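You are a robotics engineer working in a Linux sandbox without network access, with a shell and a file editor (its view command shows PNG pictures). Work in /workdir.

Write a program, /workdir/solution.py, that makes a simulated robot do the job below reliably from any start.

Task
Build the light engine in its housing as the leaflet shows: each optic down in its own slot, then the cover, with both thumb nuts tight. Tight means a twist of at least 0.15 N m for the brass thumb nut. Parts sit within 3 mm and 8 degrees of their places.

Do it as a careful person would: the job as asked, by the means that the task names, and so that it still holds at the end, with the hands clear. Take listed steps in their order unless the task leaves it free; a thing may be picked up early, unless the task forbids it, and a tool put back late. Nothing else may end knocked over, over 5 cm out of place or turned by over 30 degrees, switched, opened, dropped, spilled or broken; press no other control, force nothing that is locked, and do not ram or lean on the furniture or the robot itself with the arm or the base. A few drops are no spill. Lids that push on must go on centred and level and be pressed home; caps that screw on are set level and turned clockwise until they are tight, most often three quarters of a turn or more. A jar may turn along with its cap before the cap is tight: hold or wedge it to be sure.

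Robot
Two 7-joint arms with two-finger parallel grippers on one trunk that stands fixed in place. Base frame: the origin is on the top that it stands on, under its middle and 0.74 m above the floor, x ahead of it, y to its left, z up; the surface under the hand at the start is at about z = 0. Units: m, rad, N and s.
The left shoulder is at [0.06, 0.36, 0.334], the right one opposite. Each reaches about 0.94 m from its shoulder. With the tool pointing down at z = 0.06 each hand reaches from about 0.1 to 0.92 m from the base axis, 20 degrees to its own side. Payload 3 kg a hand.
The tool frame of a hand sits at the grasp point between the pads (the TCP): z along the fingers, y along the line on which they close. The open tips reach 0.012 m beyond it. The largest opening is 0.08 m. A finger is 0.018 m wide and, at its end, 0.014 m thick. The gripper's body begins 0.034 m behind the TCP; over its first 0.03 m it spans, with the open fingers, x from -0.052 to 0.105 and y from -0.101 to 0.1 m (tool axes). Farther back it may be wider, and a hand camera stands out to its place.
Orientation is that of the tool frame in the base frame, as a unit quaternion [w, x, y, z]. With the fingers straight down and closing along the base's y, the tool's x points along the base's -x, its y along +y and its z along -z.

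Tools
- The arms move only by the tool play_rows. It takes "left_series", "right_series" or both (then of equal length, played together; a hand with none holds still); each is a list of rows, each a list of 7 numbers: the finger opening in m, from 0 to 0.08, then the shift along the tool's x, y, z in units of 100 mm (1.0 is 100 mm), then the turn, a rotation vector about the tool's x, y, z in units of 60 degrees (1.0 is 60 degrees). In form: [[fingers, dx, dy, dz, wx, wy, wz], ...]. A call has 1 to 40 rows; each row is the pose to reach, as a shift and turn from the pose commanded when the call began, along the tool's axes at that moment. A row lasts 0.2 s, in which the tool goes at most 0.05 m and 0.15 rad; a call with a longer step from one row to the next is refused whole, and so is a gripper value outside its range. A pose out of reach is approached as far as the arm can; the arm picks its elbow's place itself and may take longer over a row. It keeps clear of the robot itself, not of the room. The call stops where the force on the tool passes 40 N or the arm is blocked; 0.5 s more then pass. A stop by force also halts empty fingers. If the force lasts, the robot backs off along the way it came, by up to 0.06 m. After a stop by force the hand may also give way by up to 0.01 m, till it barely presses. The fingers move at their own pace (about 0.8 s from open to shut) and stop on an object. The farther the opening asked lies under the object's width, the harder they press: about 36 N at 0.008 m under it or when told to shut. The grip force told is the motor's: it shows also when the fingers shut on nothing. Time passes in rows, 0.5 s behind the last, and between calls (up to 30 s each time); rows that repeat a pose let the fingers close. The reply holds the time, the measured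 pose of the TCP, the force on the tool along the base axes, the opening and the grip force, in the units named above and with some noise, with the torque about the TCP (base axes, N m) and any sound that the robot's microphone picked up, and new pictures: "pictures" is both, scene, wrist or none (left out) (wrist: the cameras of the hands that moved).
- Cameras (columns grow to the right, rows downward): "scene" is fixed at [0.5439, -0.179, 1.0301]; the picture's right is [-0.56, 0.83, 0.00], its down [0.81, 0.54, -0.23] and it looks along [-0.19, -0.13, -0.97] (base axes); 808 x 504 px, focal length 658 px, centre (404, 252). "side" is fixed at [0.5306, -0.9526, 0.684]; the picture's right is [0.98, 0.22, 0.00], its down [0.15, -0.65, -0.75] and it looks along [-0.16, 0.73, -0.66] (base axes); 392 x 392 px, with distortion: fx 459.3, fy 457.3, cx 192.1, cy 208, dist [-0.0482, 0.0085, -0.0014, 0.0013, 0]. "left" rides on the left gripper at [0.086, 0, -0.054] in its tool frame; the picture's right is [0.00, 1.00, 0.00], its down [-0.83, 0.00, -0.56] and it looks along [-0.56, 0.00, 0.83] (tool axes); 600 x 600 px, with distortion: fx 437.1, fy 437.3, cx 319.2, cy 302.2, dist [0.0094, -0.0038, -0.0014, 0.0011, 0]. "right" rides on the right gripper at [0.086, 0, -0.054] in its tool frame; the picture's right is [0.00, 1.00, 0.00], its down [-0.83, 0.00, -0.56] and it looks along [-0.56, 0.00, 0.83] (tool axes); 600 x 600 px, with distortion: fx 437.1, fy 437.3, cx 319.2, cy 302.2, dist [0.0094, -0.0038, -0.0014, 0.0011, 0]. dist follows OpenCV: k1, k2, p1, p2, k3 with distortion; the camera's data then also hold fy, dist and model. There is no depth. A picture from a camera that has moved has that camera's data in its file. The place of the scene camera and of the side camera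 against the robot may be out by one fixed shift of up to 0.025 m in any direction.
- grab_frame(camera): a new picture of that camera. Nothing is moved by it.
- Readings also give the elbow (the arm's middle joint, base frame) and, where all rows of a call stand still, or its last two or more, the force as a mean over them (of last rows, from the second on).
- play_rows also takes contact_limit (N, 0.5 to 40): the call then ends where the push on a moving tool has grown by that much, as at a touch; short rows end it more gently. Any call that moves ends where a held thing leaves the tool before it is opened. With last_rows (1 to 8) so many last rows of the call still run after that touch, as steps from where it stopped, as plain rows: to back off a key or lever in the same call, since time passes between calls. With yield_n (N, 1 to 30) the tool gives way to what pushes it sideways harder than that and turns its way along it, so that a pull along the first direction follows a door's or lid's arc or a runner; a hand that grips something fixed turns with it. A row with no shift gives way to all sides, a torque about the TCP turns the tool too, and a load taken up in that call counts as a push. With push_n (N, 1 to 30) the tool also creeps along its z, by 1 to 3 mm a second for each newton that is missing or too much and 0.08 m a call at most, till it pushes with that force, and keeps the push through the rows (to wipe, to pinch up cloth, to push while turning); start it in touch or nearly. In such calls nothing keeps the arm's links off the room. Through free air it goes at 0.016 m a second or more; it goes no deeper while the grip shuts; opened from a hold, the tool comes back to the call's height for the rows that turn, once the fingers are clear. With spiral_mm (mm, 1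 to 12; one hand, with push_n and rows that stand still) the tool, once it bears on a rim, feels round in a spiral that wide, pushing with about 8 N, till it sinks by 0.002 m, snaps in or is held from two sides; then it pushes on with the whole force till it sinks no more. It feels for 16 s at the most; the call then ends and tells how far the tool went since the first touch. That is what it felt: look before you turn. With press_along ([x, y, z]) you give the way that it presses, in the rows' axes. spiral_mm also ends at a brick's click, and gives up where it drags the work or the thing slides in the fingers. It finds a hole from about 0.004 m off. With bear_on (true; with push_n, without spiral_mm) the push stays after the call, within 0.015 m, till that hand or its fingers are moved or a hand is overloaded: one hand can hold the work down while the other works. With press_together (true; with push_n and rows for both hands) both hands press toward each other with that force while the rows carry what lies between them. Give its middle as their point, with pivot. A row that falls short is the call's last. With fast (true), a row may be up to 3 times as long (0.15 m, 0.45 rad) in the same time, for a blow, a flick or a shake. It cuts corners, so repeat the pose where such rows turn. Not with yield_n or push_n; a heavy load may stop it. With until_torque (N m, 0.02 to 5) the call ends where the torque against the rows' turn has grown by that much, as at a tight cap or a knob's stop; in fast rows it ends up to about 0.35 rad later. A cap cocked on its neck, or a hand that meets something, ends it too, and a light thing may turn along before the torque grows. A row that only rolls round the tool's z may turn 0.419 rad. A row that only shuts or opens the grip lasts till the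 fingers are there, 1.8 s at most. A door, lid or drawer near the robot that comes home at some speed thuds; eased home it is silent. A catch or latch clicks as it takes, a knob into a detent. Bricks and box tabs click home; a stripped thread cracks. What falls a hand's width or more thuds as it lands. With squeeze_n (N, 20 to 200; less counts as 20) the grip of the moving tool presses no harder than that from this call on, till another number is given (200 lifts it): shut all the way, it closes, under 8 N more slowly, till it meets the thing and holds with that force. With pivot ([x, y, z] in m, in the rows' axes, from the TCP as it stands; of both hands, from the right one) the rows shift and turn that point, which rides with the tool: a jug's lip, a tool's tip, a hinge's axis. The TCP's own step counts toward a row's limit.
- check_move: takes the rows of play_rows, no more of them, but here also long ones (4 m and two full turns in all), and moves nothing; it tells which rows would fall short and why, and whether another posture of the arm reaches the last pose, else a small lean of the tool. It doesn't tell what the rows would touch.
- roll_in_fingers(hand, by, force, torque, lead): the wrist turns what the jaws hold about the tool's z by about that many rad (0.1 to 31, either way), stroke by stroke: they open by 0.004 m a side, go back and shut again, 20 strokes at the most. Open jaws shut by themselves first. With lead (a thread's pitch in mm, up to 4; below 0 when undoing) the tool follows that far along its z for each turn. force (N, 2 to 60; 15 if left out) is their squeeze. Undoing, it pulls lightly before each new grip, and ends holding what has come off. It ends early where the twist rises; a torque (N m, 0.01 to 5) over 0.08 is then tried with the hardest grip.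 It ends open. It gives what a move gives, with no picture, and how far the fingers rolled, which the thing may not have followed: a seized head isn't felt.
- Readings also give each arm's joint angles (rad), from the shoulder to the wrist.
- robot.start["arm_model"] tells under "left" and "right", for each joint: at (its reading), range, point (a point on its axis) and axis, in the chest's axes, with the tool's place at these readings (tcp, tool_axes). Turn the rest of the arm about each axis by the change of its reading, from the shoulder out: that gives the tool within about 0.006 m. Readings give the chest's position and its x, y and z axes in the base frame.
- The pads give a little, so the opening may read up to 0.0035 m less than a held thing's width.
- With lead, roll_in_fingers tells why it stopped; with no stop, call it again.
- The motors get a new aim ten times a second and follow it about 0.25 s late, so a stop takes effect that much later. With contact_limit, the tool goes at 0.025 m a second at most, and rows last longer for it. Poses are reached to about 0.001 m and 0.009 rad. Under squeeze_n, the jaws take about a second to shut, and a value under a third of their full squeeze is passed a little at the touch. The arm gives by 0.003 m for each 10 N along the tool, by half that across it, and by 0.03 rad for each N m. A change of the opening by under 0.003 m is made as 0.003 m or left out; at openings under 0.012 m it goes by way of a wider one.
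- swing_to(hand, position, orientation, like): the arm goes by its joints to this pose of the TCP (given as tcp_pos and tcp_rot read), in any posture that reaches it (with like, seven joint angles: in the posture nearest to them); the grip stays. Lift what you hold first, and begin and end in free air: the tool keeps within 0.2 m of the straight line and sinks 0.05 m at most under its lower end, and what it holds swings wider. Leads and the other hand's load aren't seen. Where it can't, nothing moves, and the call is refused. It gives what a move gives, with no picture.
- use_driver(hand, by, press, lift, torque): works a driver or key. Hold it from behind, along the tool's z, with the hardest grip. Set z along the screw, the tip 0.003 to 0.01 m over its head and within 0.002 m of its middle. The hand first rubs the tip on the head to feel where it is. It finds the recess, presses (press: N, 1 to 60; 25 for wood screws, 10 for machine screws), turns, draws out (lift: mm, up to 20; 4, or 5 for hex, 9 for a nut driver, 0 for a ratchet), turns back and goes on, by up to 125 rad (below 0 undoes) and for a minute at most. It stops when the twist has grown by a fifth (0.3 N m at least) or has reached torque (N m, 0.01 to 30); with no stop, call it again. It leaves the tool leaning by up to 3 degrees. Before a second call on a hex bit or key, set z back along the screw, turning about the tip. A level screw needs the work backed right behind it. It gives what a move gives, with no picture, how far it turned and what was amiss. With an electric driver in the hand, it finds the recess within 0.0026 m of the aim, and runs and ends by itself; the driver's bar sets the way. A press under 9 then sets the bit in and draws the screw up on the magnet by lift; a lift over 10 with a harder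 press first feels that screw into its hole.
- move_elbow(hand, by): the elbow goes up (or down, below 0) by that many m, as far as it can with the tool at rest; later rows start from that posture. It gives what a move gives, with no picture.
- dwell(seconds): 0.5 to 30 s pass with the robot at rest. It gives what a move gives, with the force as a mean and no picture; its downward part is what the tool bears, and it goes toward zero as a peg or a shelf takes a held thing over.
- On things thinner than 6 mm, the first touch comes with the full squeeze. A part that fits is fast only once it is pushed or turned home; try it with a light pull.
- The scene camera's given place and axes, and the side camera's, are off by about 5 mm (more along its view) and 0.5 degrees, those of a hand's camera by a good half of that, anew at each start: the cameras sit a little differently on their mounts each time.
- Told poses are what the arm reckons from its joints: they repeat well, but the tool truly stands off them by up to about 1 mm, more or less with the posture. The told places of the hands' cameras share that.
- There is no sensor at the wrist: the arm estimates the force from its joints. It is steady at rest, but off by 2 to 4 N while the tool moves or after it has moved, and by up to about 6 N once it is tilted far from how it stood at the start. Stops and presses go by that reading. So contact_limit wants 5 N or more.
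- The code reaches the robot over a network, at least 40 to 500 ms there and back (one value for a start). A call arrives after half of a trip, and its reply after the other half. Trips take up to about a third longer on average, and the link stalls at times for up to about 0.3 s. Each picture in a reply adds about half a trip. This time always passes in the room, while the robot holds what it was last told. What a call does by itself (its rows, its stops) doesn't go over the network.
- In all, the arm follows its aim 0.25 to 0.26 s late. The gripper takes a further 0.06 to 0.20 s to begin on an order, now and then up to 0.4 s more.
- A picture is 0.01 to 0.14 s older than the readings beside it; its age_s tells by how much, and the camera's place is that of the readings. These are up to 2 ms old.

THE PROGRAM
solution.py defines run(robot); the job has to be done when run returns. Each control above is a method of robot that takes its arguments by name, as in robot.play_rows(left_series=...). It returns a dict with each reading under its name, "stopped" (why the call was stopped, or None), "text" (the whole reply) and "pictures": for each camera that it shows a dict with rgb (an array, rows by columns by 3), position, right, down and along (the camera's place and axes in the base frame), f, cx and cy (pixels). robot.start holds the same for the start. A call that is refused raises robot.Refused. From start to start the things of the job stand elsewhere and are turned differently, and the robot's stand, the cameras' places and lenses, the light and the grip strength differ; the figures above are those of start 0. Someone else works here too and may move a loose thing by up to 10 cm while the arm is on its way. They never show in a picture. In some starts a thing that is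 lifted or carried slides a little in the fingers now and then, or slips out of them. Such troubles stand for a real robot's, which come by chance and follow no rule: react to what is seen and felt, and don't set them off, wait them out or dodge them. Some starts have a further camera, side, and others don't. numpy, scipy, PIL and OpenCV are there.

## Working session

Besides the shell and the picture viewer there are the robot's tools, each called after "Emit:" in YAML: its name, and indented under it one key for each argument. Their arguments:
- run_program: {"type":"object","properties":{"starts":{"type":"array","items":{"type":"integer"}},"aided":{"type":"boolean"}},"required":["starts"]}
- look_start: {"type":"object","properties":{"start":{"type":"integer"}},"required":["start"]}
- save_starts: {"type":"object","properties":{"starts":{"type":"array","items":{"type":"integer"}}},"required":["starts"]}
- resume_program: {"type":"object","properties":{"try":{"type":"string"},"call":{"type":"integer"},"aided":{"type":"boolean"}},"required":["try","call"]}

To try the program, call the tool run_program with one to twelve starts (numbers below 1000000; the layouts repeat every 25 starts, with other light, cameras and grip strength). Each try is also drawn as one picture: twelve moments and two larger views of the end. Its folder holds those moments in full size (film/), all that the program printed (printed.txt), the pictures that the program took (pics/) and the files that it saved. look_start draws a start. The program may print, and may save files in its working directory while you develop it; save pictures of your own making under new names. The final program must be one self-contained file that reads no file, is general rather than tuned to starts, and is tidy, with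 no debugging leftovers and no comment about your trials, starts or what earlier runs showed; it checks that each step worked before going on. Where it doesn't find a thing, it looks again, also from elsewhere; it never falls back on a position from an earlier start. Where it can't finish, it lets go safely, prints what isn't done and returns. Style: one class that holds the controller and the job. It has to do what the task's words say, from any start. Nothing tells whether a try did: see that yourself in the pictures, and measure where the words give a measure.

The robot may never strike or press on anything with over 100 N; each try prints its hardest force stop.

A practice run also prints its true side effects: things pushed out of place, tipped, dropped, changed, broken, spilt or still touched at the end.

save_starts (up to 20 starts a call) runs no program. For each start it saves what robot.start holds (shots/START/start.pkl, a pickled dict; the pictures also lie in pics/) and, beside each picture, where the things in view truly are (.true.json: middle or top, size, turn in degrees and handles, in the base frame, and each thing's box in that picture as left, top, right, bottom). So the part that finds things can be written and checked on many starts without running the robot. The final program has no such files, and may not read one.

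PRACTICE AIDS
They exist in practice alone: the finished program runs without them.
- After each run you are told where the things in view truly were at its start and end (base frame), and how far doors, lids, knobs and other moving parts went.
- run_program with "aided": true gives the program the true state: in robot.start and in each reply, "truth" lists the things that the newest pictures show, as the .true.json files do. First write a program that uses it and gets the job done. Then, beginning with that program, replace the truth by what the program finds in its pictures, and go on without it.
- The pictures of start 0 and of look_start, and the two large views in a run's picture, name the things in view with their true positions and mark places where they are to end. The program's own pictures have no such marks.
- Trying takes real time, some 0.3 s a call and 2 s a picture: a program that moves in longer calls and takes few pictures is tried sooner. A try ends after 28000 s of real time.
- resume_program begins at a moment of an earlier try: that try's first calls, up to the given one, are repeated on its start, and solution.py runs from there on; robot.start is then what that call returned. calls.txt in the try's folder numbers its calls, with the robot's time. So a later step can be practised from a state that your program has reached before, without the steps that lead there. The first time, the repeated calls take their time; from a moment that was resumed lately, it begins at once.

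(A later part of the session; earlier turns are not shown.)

View /workdir/view/m1.png

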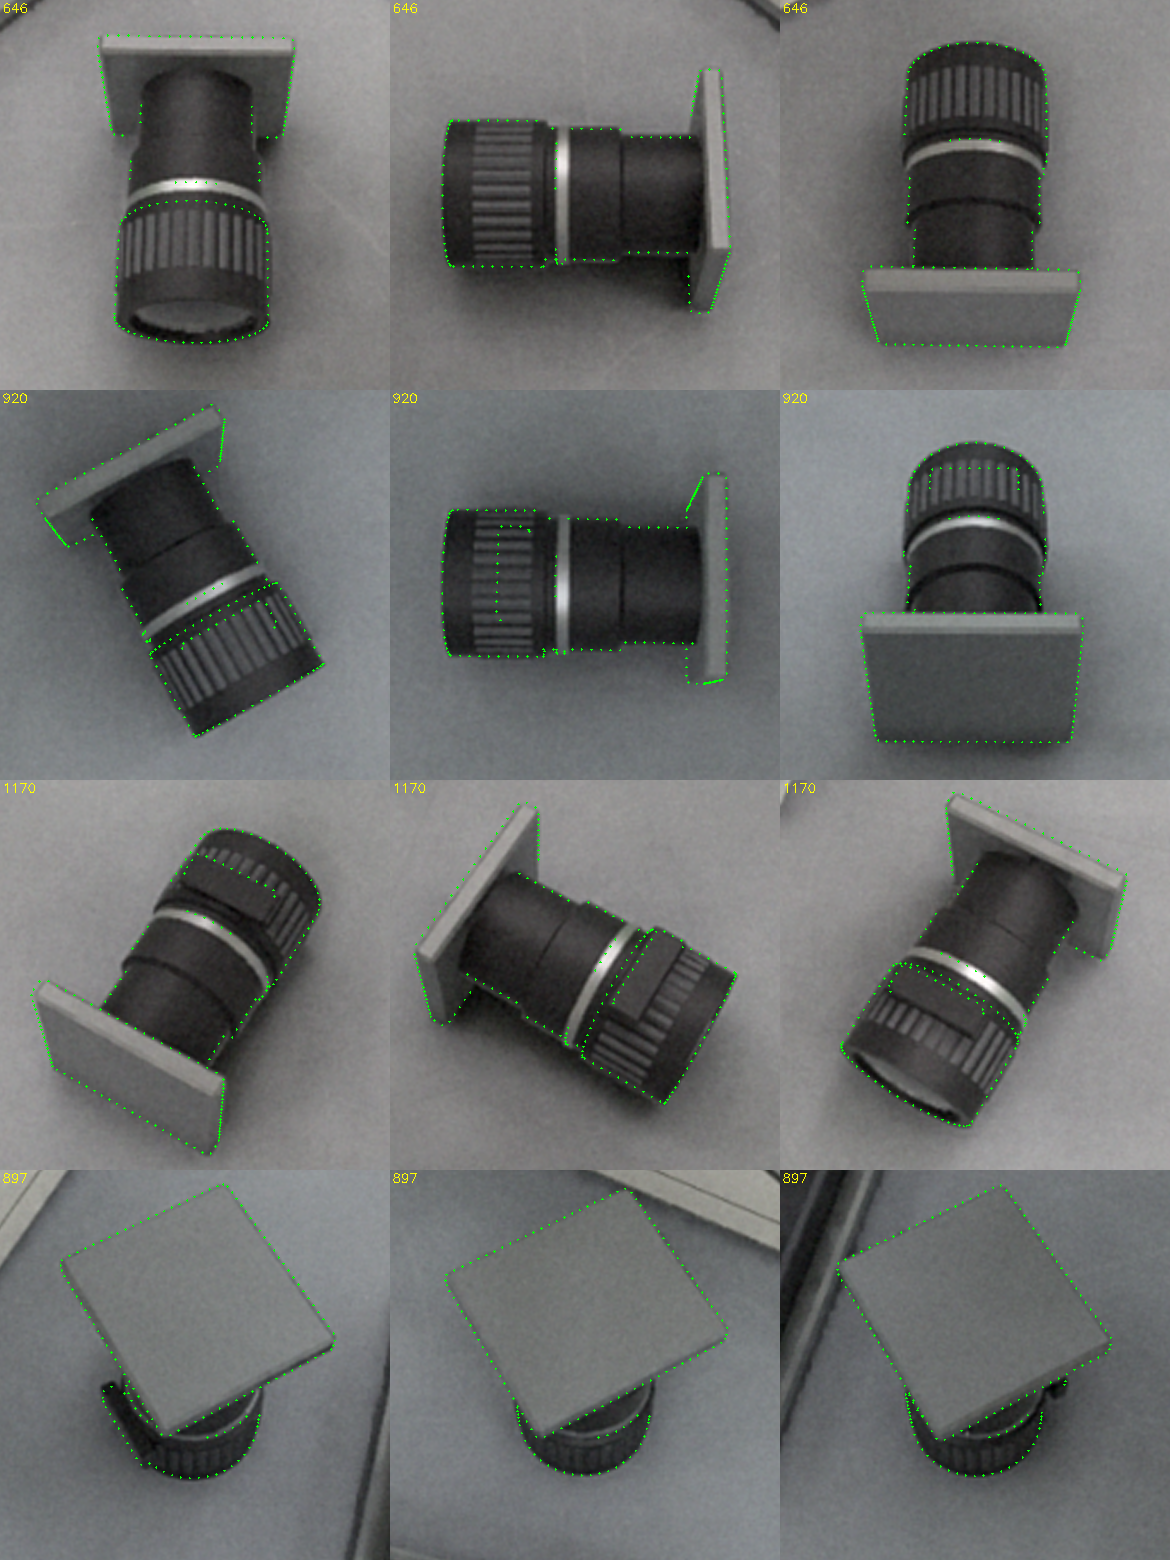

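```bash
cd /workdir && wc -l src/*.py && cat src/a_geom.py src/b_shapes.py
```

```text
  179 src/a_geom.py
  227 src/b_shapes.py
  368 src/c_vision.py
  213 src/d_arm.py
  304 src/e_ctrl.py
  459 src/f_job.py
 1750 total
"""Builds the light engine: sixteen optics into their slots, the cover, two thumb nuts.

Every thing is described by a few convex solids. These serve to find it in a
picture, to fit its outline there, and to keep hands and loads clear of it.
Lengths are in millimetres, angles in degrees, poses are 4 x 4 matrices.
"""

from contextlib import suppress
from functools import lru_cache
from itertools import islice, product
from types import SimpleNamespace as Record

import cv2
import numpy as np
from numpy.linalg import inv, norm
from scipy.optimize import least_squares
from scipy.spatial import ConvexHull
from scipy.spatial.transform import Rotation

# ---------------------------------------------------------------- geometry

CORNERS = np.array(list(product((-1.0, 1.0), repeat=3)))
DOWN = np.diag([-1.0, 1.0, -1.0, 1.0])


def shift(x=0.0, y=0.0, z=0.0):
    pose = np.eye(4)
    pose[:3, 3] = x, y, z
    return pose


def turn(axis, degrees):
    i, j = {"x": (1, 2), "y": (2, 0), "z": (0, 1)}[axis]
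    cos, sin = np.cos(np.radians(degrees)), np.sin(np.radians(degrees))
    pose = np.eye(4)
    pose[i, i], pose[i, j], pose[j, i], pose[j, j] = cos, -sin, sin, cos
    return pose


def level(x, y, z=0.0, yaw=0.0):
    return shift(x, y, z) @ turn("z", yaw)


def nudge(step):
    """The pose of a shift and a rotation vector, given as six numbers."""
    pose = shift(*step[:3])
    pose[:3, :3] = Rotation.from_rotvec(step[3:], degrees=True).as_matrix()
    return pose


def step_of(pose):
    return np.r_[pose[:3, 3], Rotation.from_matrix(pose[:3, :3]).as_rotvec(degrees=True)]


def between(start, goal, pace=40.0):
    """Poses along the straight way to the goal, one for each row of a move."""
    step = step_of(inv(start) @ goal)
    count = int(max(norm(step[:3]) / pace, norm(step[3:]) / 8)) + 1
    return [start @ nudge(step * (index + 1) / count) for index in range(count)]


def carry(pose, points):
    return np.asarray(points) @ pose[:3, :3].T + pose[:3, 3]


def unit(vectors):
    return vectors / np.sqrt(np.square(vectors).sum(axis=-1, keepdims=True) + 1e-18)


def yaw_of(pose):
    return np.degrees(np.arctan2(pose[1, 0], pose[0, 0]))


def slant(pose):
    return np.degrees(np.arccos(np.clip(pose[2, 2], -1, 1)))


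def distance(a, b):
    return norm(a[:3, 3] - b[:3, 3])


def angle(a, b):
    return np.degrees(np.arccos(np.clip((np.sum(a[:3, :3] * b[:3, :3]) - 1) / 2, -1, 1)))


def boxes_of(shape, pose):
    """Boxes are a pair of arrays: their poses and their half sizes."""
    return pose @ shape.frames, shape.halves


def joined(groups):
    groups = [(np.zeros((0, 4, 4)), np.zeros((0, 3))), *groups]
    return np.concatenate([g[0] for g in groups]), np.concatenate([g[1] for g in groups])


def lowest(frames, halves):
    return np.min(frames[:, 2, 3] - np.sum(np.abs(frames[:, 2, :3]) * halves, axis=1))


def clearance(these, those, enough=40.0):
    """A lower bound of the gap between two sets of boxes, by separating axes."""
    (frames_a, halves_a), (frames_b, halves_b) = these, those
    apart = frames_a[:, None, :3, 3] - frames_b[None, :, :3, 3]
    outside = np.abs(np.einsum("abi,bij->abj", apart, frames_b[:, :3, :3])) - halves_b
    rough = norm(np.maximum(outside, 0), axis=2) - norm(halves_a, axis=1)[:, None]
    a, b = np.nonzero(rough < enough)
    if not len(a):
        return enough
    axes_a, axes_b = frames_a[a, :3, :3], frames_b[b, :3, :3]
    rows_a, rows_b = axes_a.transpose(0, 2, 1), axes_b.transpose(0, 2, 1)
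    crossed = np.cross(rows_a[:, :, None], rows_b[:, None]).reshape(-1, 9, 3)
    axes = np.concatenate([rows_a, rows_b, unit(crossed + 1e-7)], axis=1)
    gaps = (np.abs(axes @ apart[a, b, :, None])
            - np.abs(axes @ axes_a) @ halves_a[a, :, None]
            - np.abs(axes @ axes_b) @ halves_b[b, :, None])
    return min(enough, gaps.max(axis=(1, 2)).min())


def laid(form, pose, height=0.0):
    """The nearest pose in which a shape lies at rest on a level surface."""
    facets = ConvexHull(form.points - form.middle).equations
    axis = np.argmax(np.abs(pose[2, :3]))
    base = pose[:3, :3] @ facets[np.argmax(facets[:, axis] / facets[:, 3] * pose[2, axis]), :3]
    middle = carry(pose, form.middle)
    lean = unit(np.cross(base, (0, 0, -1))) * np.degrees(np.arccos(min(-base[2], 1)))
    pose = nudge([*middle, *lean]) @ shift(*-middle) @ pose
    return shift(z=height - carry(pose, form.points)[:, 2].min()) @ pose


def rests_of(form):
    """The six ways in which a shape can lie on the table: upright first, upside down last."""
    turns = [turn(axis, degrees) for axis, degrees in zip("xxxyyx", (0, 90, -90, 90, -90, 180))]
    return [laid(form, pose @ shift(*-form.middle)) for pose in turns]


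def tipped(form, rest):
    """A way to lie and, for a stubby shape, the poses on an edge from which it drops into it."""
    size = np.ptp(carry(rest, form.points), axis=0)
    leaning = [turn(axis, degrees) @ rest for axis, degrees in product("xy", (-13, 13)) if size.min() > .55 * size[2]]
    return [shift(z=-carry(pose, form.points)[:, 2].min()) @ pose for pose in (rest, *leaning)]


def sunk(form, pose, covered):
    """The pose in which a shape that sinks straight down meets a box or the table."""
    while (gap := min(lowest(*boxes_of(form, pose)), clearance(boxes_of(form, pose), covered))) > .5:
        pose = shift(z=-gap) @ pose
    return pose


def top_foremost(form, pose, before):
    """Of the two ends of a plain plate that has toppled, takes the one for its top that likely is."""
    way = carry(pose, form.middle) - carry(before, form.middle)
    if pose[:3, 2] @ (before[:3, 2] + .5 * unit(way * (1, 1, 0))) > 0:
        return pose
    return pose @ shift(*2 * form.middle) @ turn("x", 180)


def rests_on(form, pose, covered, leeway):
    """Tells whether a shape could lie so: it touches the table or a box and cuts into neither."""
    frames, halves = boxes_of(form, pose)
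    height = carry(pose, form.points)[:, 2].min()
    large = [array[covered[1].max(axis=1) > 8] for array in covered]
    return (min(height, clearance((frames, form.cores), large) + 1) > -leeway
            and min(height, clearance((frames, halves), covered)) < leeway)


def blocked(eye, points, boxes, margin=0.0):
    """Tells for each box and each point whether the box stands between it and the eye."""
    result = np.zeros((len(boxes[0]), len(points)), bool)
    rays = (points - eye).T
    for row, frame, half in zip(result, *boxes):
        origin = ((eye - frame[:3, 3]) @ frame[:3, :3])[:, None]
        pace = 1 / (frame[:3, :3].T @ rays + 1e-9)
        middle, spread = -origin * pace, (half + margin)[:, None] * np.abs(pace)
        enters, leaves = (middle - spread).max(axis=0), (middle + spread).min(axis=0)
        row[:] = (enters < leaves) & (enters < 1) & (leaves > 0)
    return result


# ---------------------------------------------------------------- shapes

# Colours are ratios to the colour of the table.
BLACK, DARK, GREY, WHITE = (.22, .22, .22), (.4, .4, .4), (.85, .87, .85), (1.45, 1.45, 1.45)
SILVER, GLASS, CYAN = (1.3, 1.32, 1.28), (1.2, 1.3, 1.3), (1.25, 1.38, 1.4)
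BEIGE, BRASS = (1.2, 1.15, 1.05), (1.65, 1.3, .48)
RED, GREEN, BLUE = (1.25, .28, .28), (.28, .8, .36), (.25, .45, .95)
ORANGE, PINK = (1.1, .5, .25), (1.4, .65, .9)
YELLOW, PURPLE = (1.4, 1.15, .25), (.65, .35, 1.0)


def solid(frame, half, points, colour, outline):
    """outline tells what shows of the solid's outline: None, all of it ("plain"),
    its long "sides", or the long sides of "bright" paint on a darker ground.
    """
    return Record(frame=frame, half=np.array(half, float), points=carry(frame, points),
                  colour=colour, outline=outline)


def block(xs, ys, zs, colour=GREY, outline=None, bevel=0.0, at=np.eye(4)):
    low, high = np.sort([xs, ys, zs]).T
    half = (high - low) / 2
    points = np.concatenate([CORNERS * (half - bevel * (1 - axis)) for axis in np.eye(3)])
    return solid(at @ shift(*(low + half)), half, np.unique(points, axis=0), colour, outline)


def drum(radius, zs, colour=GREY, outline=None, at=np.eye(4)):
    half = (zs[1] - zs[0]) / 2
    points = [(radius * np.cos(a), radius * np.sin(a), z)
              for a in np.radians(np.arange(0, 360, 10)) for z in (-half, half)]
    return solid(at @ shift(z=zs[0] + half), (radius, radius, half), points, colour, outline)


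def column(radius, zs, at=np.eye(4)):
    """An eight-sided stand-in for a round obstacle."""
    return [block(span(2 * radius), span(.83 * radius), zs, at=at @ turn("z", yaw))
            for yaw in (0, 45, 90, 135)]


def span(size):
    return -size / 2, size / 2


def shape(solids, period=360):
    """period is the turn about z after which the shape looks the same; 0 if it is round."""
    points = np.concatenate([s.points for s in solids])
    return Record(solids=solids, period=period, points=points,
                  middle=(points.min(axis=0) + points.max(axis=0)) / 2,
                  frames=np.array([s.frame for s in solids]),
                  halves=np.array([s.half for s in solids]),
                  cores=np.array([s.half * ((.7, .7, 1) if len(s.points) > 24 else 1) for s in solids]))


# Flat optics: width, thickness and colour.
PLATES = {
    "red panel": (28, 6, RED), "green panel": (28, 6, GREEN), "blue panel": (28, 6, BLUE),
    "mirror": (42, 5, SILVER), "relay lens": (28, 6, ORANGE),
    "pink splitter": (42, 5, PINK), "yellow splitter": (42, 5, YELLOW),
    "lens array": (36, 6, GLASS), "ultraviolet filter": (36, 5, PURPLE),
    "condenser": (36, 8, BLACK), "converter": (36, 8, BRASS),
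}
FLOOR, GUIDE_TOP, POST_TOP, STUD_TOP = 12.0, 27.0, 50.5, 63.0
COVER_THICKNESS = 4.0
SURFACES = (0, COVER_THICKNESS, 8, FLOOR, POST_TOP + COVER_THICKNESS)
# A nut meets its thread at this height over the cover; it is held at NUT_PINCH over its foot.
THREAD_HEIGHT, THREAD_PITCH, NUT_PINCH = 4.8, .8, 16.5

# The leaflet's steps in order, each with its place in the housing. The housing's
# origin lies under the prism; x runs away from the lamp, y away from the objective.
STEPS = [
    ("prism", level(0, 0, FLOOR)),
    ("red panel", level(24, 0, FLOOR, 90)),
    ("green panel", level(0, 24, FLOOR)),
    ("blue panel", level(-24, 0, FLOOR, 90)),
    ("mirror", level(-53, 0, FLOOR, -45)),
    ("mirror", level(53, 0, FLOOR, 45)),
    ("mirror", level(53, 68, FLOOR, -45)),
    ("relay lens", level(53, 34, FLOOR)),
    ("pink splitter", level(0, 68, FLOOR, -45)),
    ("yellow splitter", level(-53, 68, FLOOR, -45)),
    ("lens array", level(-170, 68, FLOOR, 90)),
    ("lens array", level(-146, 68, FLOOR, 90)),
    ("ultraviolet filter", level(-194, 68, FLOOR, 90)),
    ("condenser", level(-96, 68, FLOOR, 90)),
    ("converter", level(-122, 68, FLOOR, 90)),
    ("objective", level(0, -53, FLOOR)),
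    ("cover", level(-62, 68, POST_TOP)),
    ("nut", level(-211, 68, POST_TOP + COVER_THICKNESS)),
    ("nut", level(87, 68, POST_TOP + COVER_THICKNESS)),
]
OPTICS = 16

# The rack has a holder made to measure for each flat optic.
RACK_ROWS = {
    -33: ("mirror", "green panel", "lens array", "pink splitter", "relay lens",
          "ultraviolet filter", "mirror"),
    33: ("condenser", "red panel", "yellow splitter", "lens array", "blue panel",
         "mirror", "converter"),
}
HOLDERS = [(name, level(x, 32 * (index - 3), 8))
           for x, row in RACK_ROWS.items() for index, name in enumerate(row)]


def guides(width, thickness, height, at, colour):
    return [block((side * (width / 2 - 3.7), side * (width / 2 + 3.3)), span(thickness + 6.6),
                  (0, height), colour, at=at) for side in (-1, 1)]


def plate_solids(name, at=np.eye(4)):
    width, thickness, colour = PLATES[name]
    if "panel" in name:
        windows = [block(span(19), (y, y), (11, 26), WHITE, "sides", at=at) for y in span(thickness + .2)]
        return [block(span(width), span(thickness), (0, 37), WHITE, "plain", 1.3, at),
                block(span(18), span(4.6), (35, 51), colour, "plain", 1, at), *windows]
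    return [block(span(width), span(thickness), (0, 38), colour, "plain", .8, at)]


def housing_shape():
    solids = [block((-232, 109), (37, 99), (0, 8), WHITE, bevel=1.2),
              block((-82, 82), (-75, 37), (0, 8), WHITE, bevel=1.2),
              block((-219, 96), (41, 95), (8, FLOOR), DARK),
              block((-79, 79), (-33, 41), (8, FLOOR), DARK),
              block((-26, 26), (-75, -33), (8, FLOOR), DARK, "plain", .5)]
    walls = [((-219, 96), (92, 95)), ((-219, -76), (41, 44)), ((76, 96), (41, 44)),
             ((-79, -76), (-33, 41)), ((76, 79), (-33, 41)),
             ((-79, -27), (-33, -30)), ((27, 79), (-33, -30))]
    solids += [block(xs, ys, (FLOOR, 22), BLACK) for xs, ys in walls]
    beams = [((-189, -176), (67, 69), WHITE), ((-164, -152), (67, 69), WHITE),
             ((-140, -129), (67, 69), WHITE), ((-115, -103), (67, 69), WHITE),
             ((-89, -62), (67, 69), WHITE), ((-44, -9), (67, 69), YELLOW),
             ((9, 44), (67, 69), RED), ((-54, -52), (9, 59), BLUE), ((-1, 1), (30, 59), GREEN),
             ((52, 54), (9, 28), RED), ((52, 54), (40, 59), RED),
             ((-44, -30), (-1, 1), BLUE), ((30, 44), (-1, 1), RED)]
    solids += [block(xs, ys, (FLOOR + .1, FLOOR + .1), colour, "bright") for xs, ys, colour in beams]
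    for name, place in STEPS:
        if name in PLATES:
            width, thickness, colour = PLATES[name]
            solids += guides(width, thickness, GUIDE_TOP - FLOOR, place, DARK)
            if colour is not BLACK:
                solids.append(block(span(width), span(thickness + 3), (.2, .2), colour, "bright", at=place))
        elif name == "nut":
            foot = shift(*place[:2, 3])
            solids += [drum(6.5, (FLOOR, POST_TOP), DARK, at=foot),
                       drum(2.5, (POST_TOP, STUD_TOP), SILVER, at=foot)]
    solids += guides(44, 5, 12, level(0, -25, FLOOR), DARK)
    solids += [block((8.3, 16.3), (8.3, 16.3), (FLOOR, 19), DARK, at=turn("z", yaw))
               for yaw in (0, 90, 180, 270)]
    return shape(solids)


def rack_shape():
    solids = [block(span(128), span(224), (0, 8), BEIGE, "plain", 1.2)]
    for name, place in HOLDERS:
        solids += guides(*PLATES[name][:2], 9, place, BEIGE)
    return shape(solids)


@lru_cache(maxsize=256)
def hand_shape(gap):
    """The gripper in the tool frame: the fingers first, then its body and camera."""
    fingers = [block(span(width), (side * (gap / 2 + inner), side * (gap / 2 + outer)), zs)
               for side in (-1, 1)
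               for width, inner, outer, zs in ((18, 0, 14.5, (-7, 12)), (19, 8, 20, (-15, -7)),
                                               (21, 10, 25, (-24, -15)), (21, 10, 27, (-36, -24)))]
    body = [block(span(42), span(202), (-50, -34)), block(span(50), span(206), (-125, -50)),
            block((-52, 0), span(38), (-88, -42)),
            block((-16, 16), span(34), (-24, 3), at=HAND_CAMERA),
            block((20, 92), span(14), (-100, -68))]
    return Record(frames=np.array([s.frame for s in fingers + body]),
                  halves=np.array([s.half for s in fingers + body]))


FINGER_BOXES = 8
CAMERA_TILT = 34.0
HAND_CAMERA = shift(86, 0, -54) @ turn("y", -CAMERA_TILT)
HOUSING, RACK = housing_shape(), rack_shape()
EASEL = shift(z=6) @ turn("x", 57)
LEAFLET = shape([block(span(420), (0, 297), (-2, 0), outline="plain", at=EASEL)])
MAST = shape(column(50, (0, 50)) + column(46, (50, 88))
             + [block((-112, 76), span(58), (88, 110)),
                block(span(36), span(36), (0, 900), at=shift(z=105) @ turn("y", -13))])
OUT_OF_BOUNDS = shape([block(span(4000), (460, 900), (0, 1500))])
ARM_BASE = shape(column(76, (0, 60)) + column(68, (60, 240)) + column(120, (240, 400))
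                 + [block((-155, 0), span(190), (0, 80))])


def pinch(point, axis, width, cost=0.0):
    """A firm hold on an upright part: the pads meet at the point, closing along the axis."""
    return Record(point=np.array(point, float), axis=np.array(axis, float), width=width, cost=cost)


def part_kinds():
    """For each kind of part its shape, its pinches and how deep it sinks into its place."""
    across, through = (1, 0, 0), (0, 1, 0)
    kinds = {}
    for name, (width, thickness, _) in PLATES.items():
        height, thickness = (50, 4.4) if "panel" in name else (30, thickness)
        pinches = [pinch((0, y, 29), across, width, abs(y)) for y in (0, -3, 3)]
        pinches += [pinch((x, 0, height), through, thickness, 12 + abs(x)) for x in (0, -3, 3)]
        kinds[name] = Record(shape=shape(plate_solids(name), 180), pinches=pinches, depth=15)
    cross = [block(span(33), span(1), (34.1, 34.1), PINK, "sides", at=turn("z", yaw)) for yaw in (45, 135)]
    kinds["prism"] = Record(
        shape=shape([block(span(26), span(26), (0, 34), CYAN, "plain", .8), *cross], 90),
        pinches=[pinch((0, 0, 26), axis, 26) for axis in (across, through)], depth=7)
    barrel = shift(z=20) @ turn("x", -90)
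    kinds["objective"] = Record(
        shape=shape([block(span(44), (25.5, 30.5), (0, 40), GREY, "plain", .8),
                     drum(13.25, (8.7, 25.5), BLACK, "sides", barrel),
                     drum(15, (-9, 8.7), BLACK, "sides", barrel),
                     drum(16, (-5.8, -4.2), SILVER, "plain", barrel),
                     drum(16.75, (-30, -9), DARK, "plain", barrel),
                     block(span(20), (-18, -11.5), (0, 7), BLACK, "plain", .8)]),
        pinches=[pinch((0, -15, 22), across, 33.5), pinch((0, 28, 32), across, 44, 10)], depth=12)
    ribs = [block(span(260), (side * 17, side * 19), (COVER_THICKNESS, 6.5), DARK) for side in (-1, 1)]
    kinds["cover"] = Record(
        shape=shape([block(span(316), span(46), (0, COVER_THICKNESS), DARK, "plain"),
                     block(span(70), span(10), (COVER_THICKNESS, 18), DARK, "plain", 1.5), *ribs], 180),
        pinches=[pinch((x, 0, 19.5), through, 10, abs(x) / 2) for x in (0, -13, 13, -26, 26)], depth=12.5)
    kinds["nut"] = Record(
        shape=shape([drum(7, (0, 5), BRASS, "plain"), drum(11, (5, 16), BRASS, "plain"),
                     drum(11, (16, 16.1), BRASS, "plain"), drum(2.3, (16.1, 16.2), BLACK, "plain")], 0),
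        pinches=[pinch((0, 0, NUT_PINCH), turn("z", yaw)[:3, 0], 22) for yaw in range(0, 180, 30)], depth=3.7)
    return kinds


KINDS = part_kinds()
```

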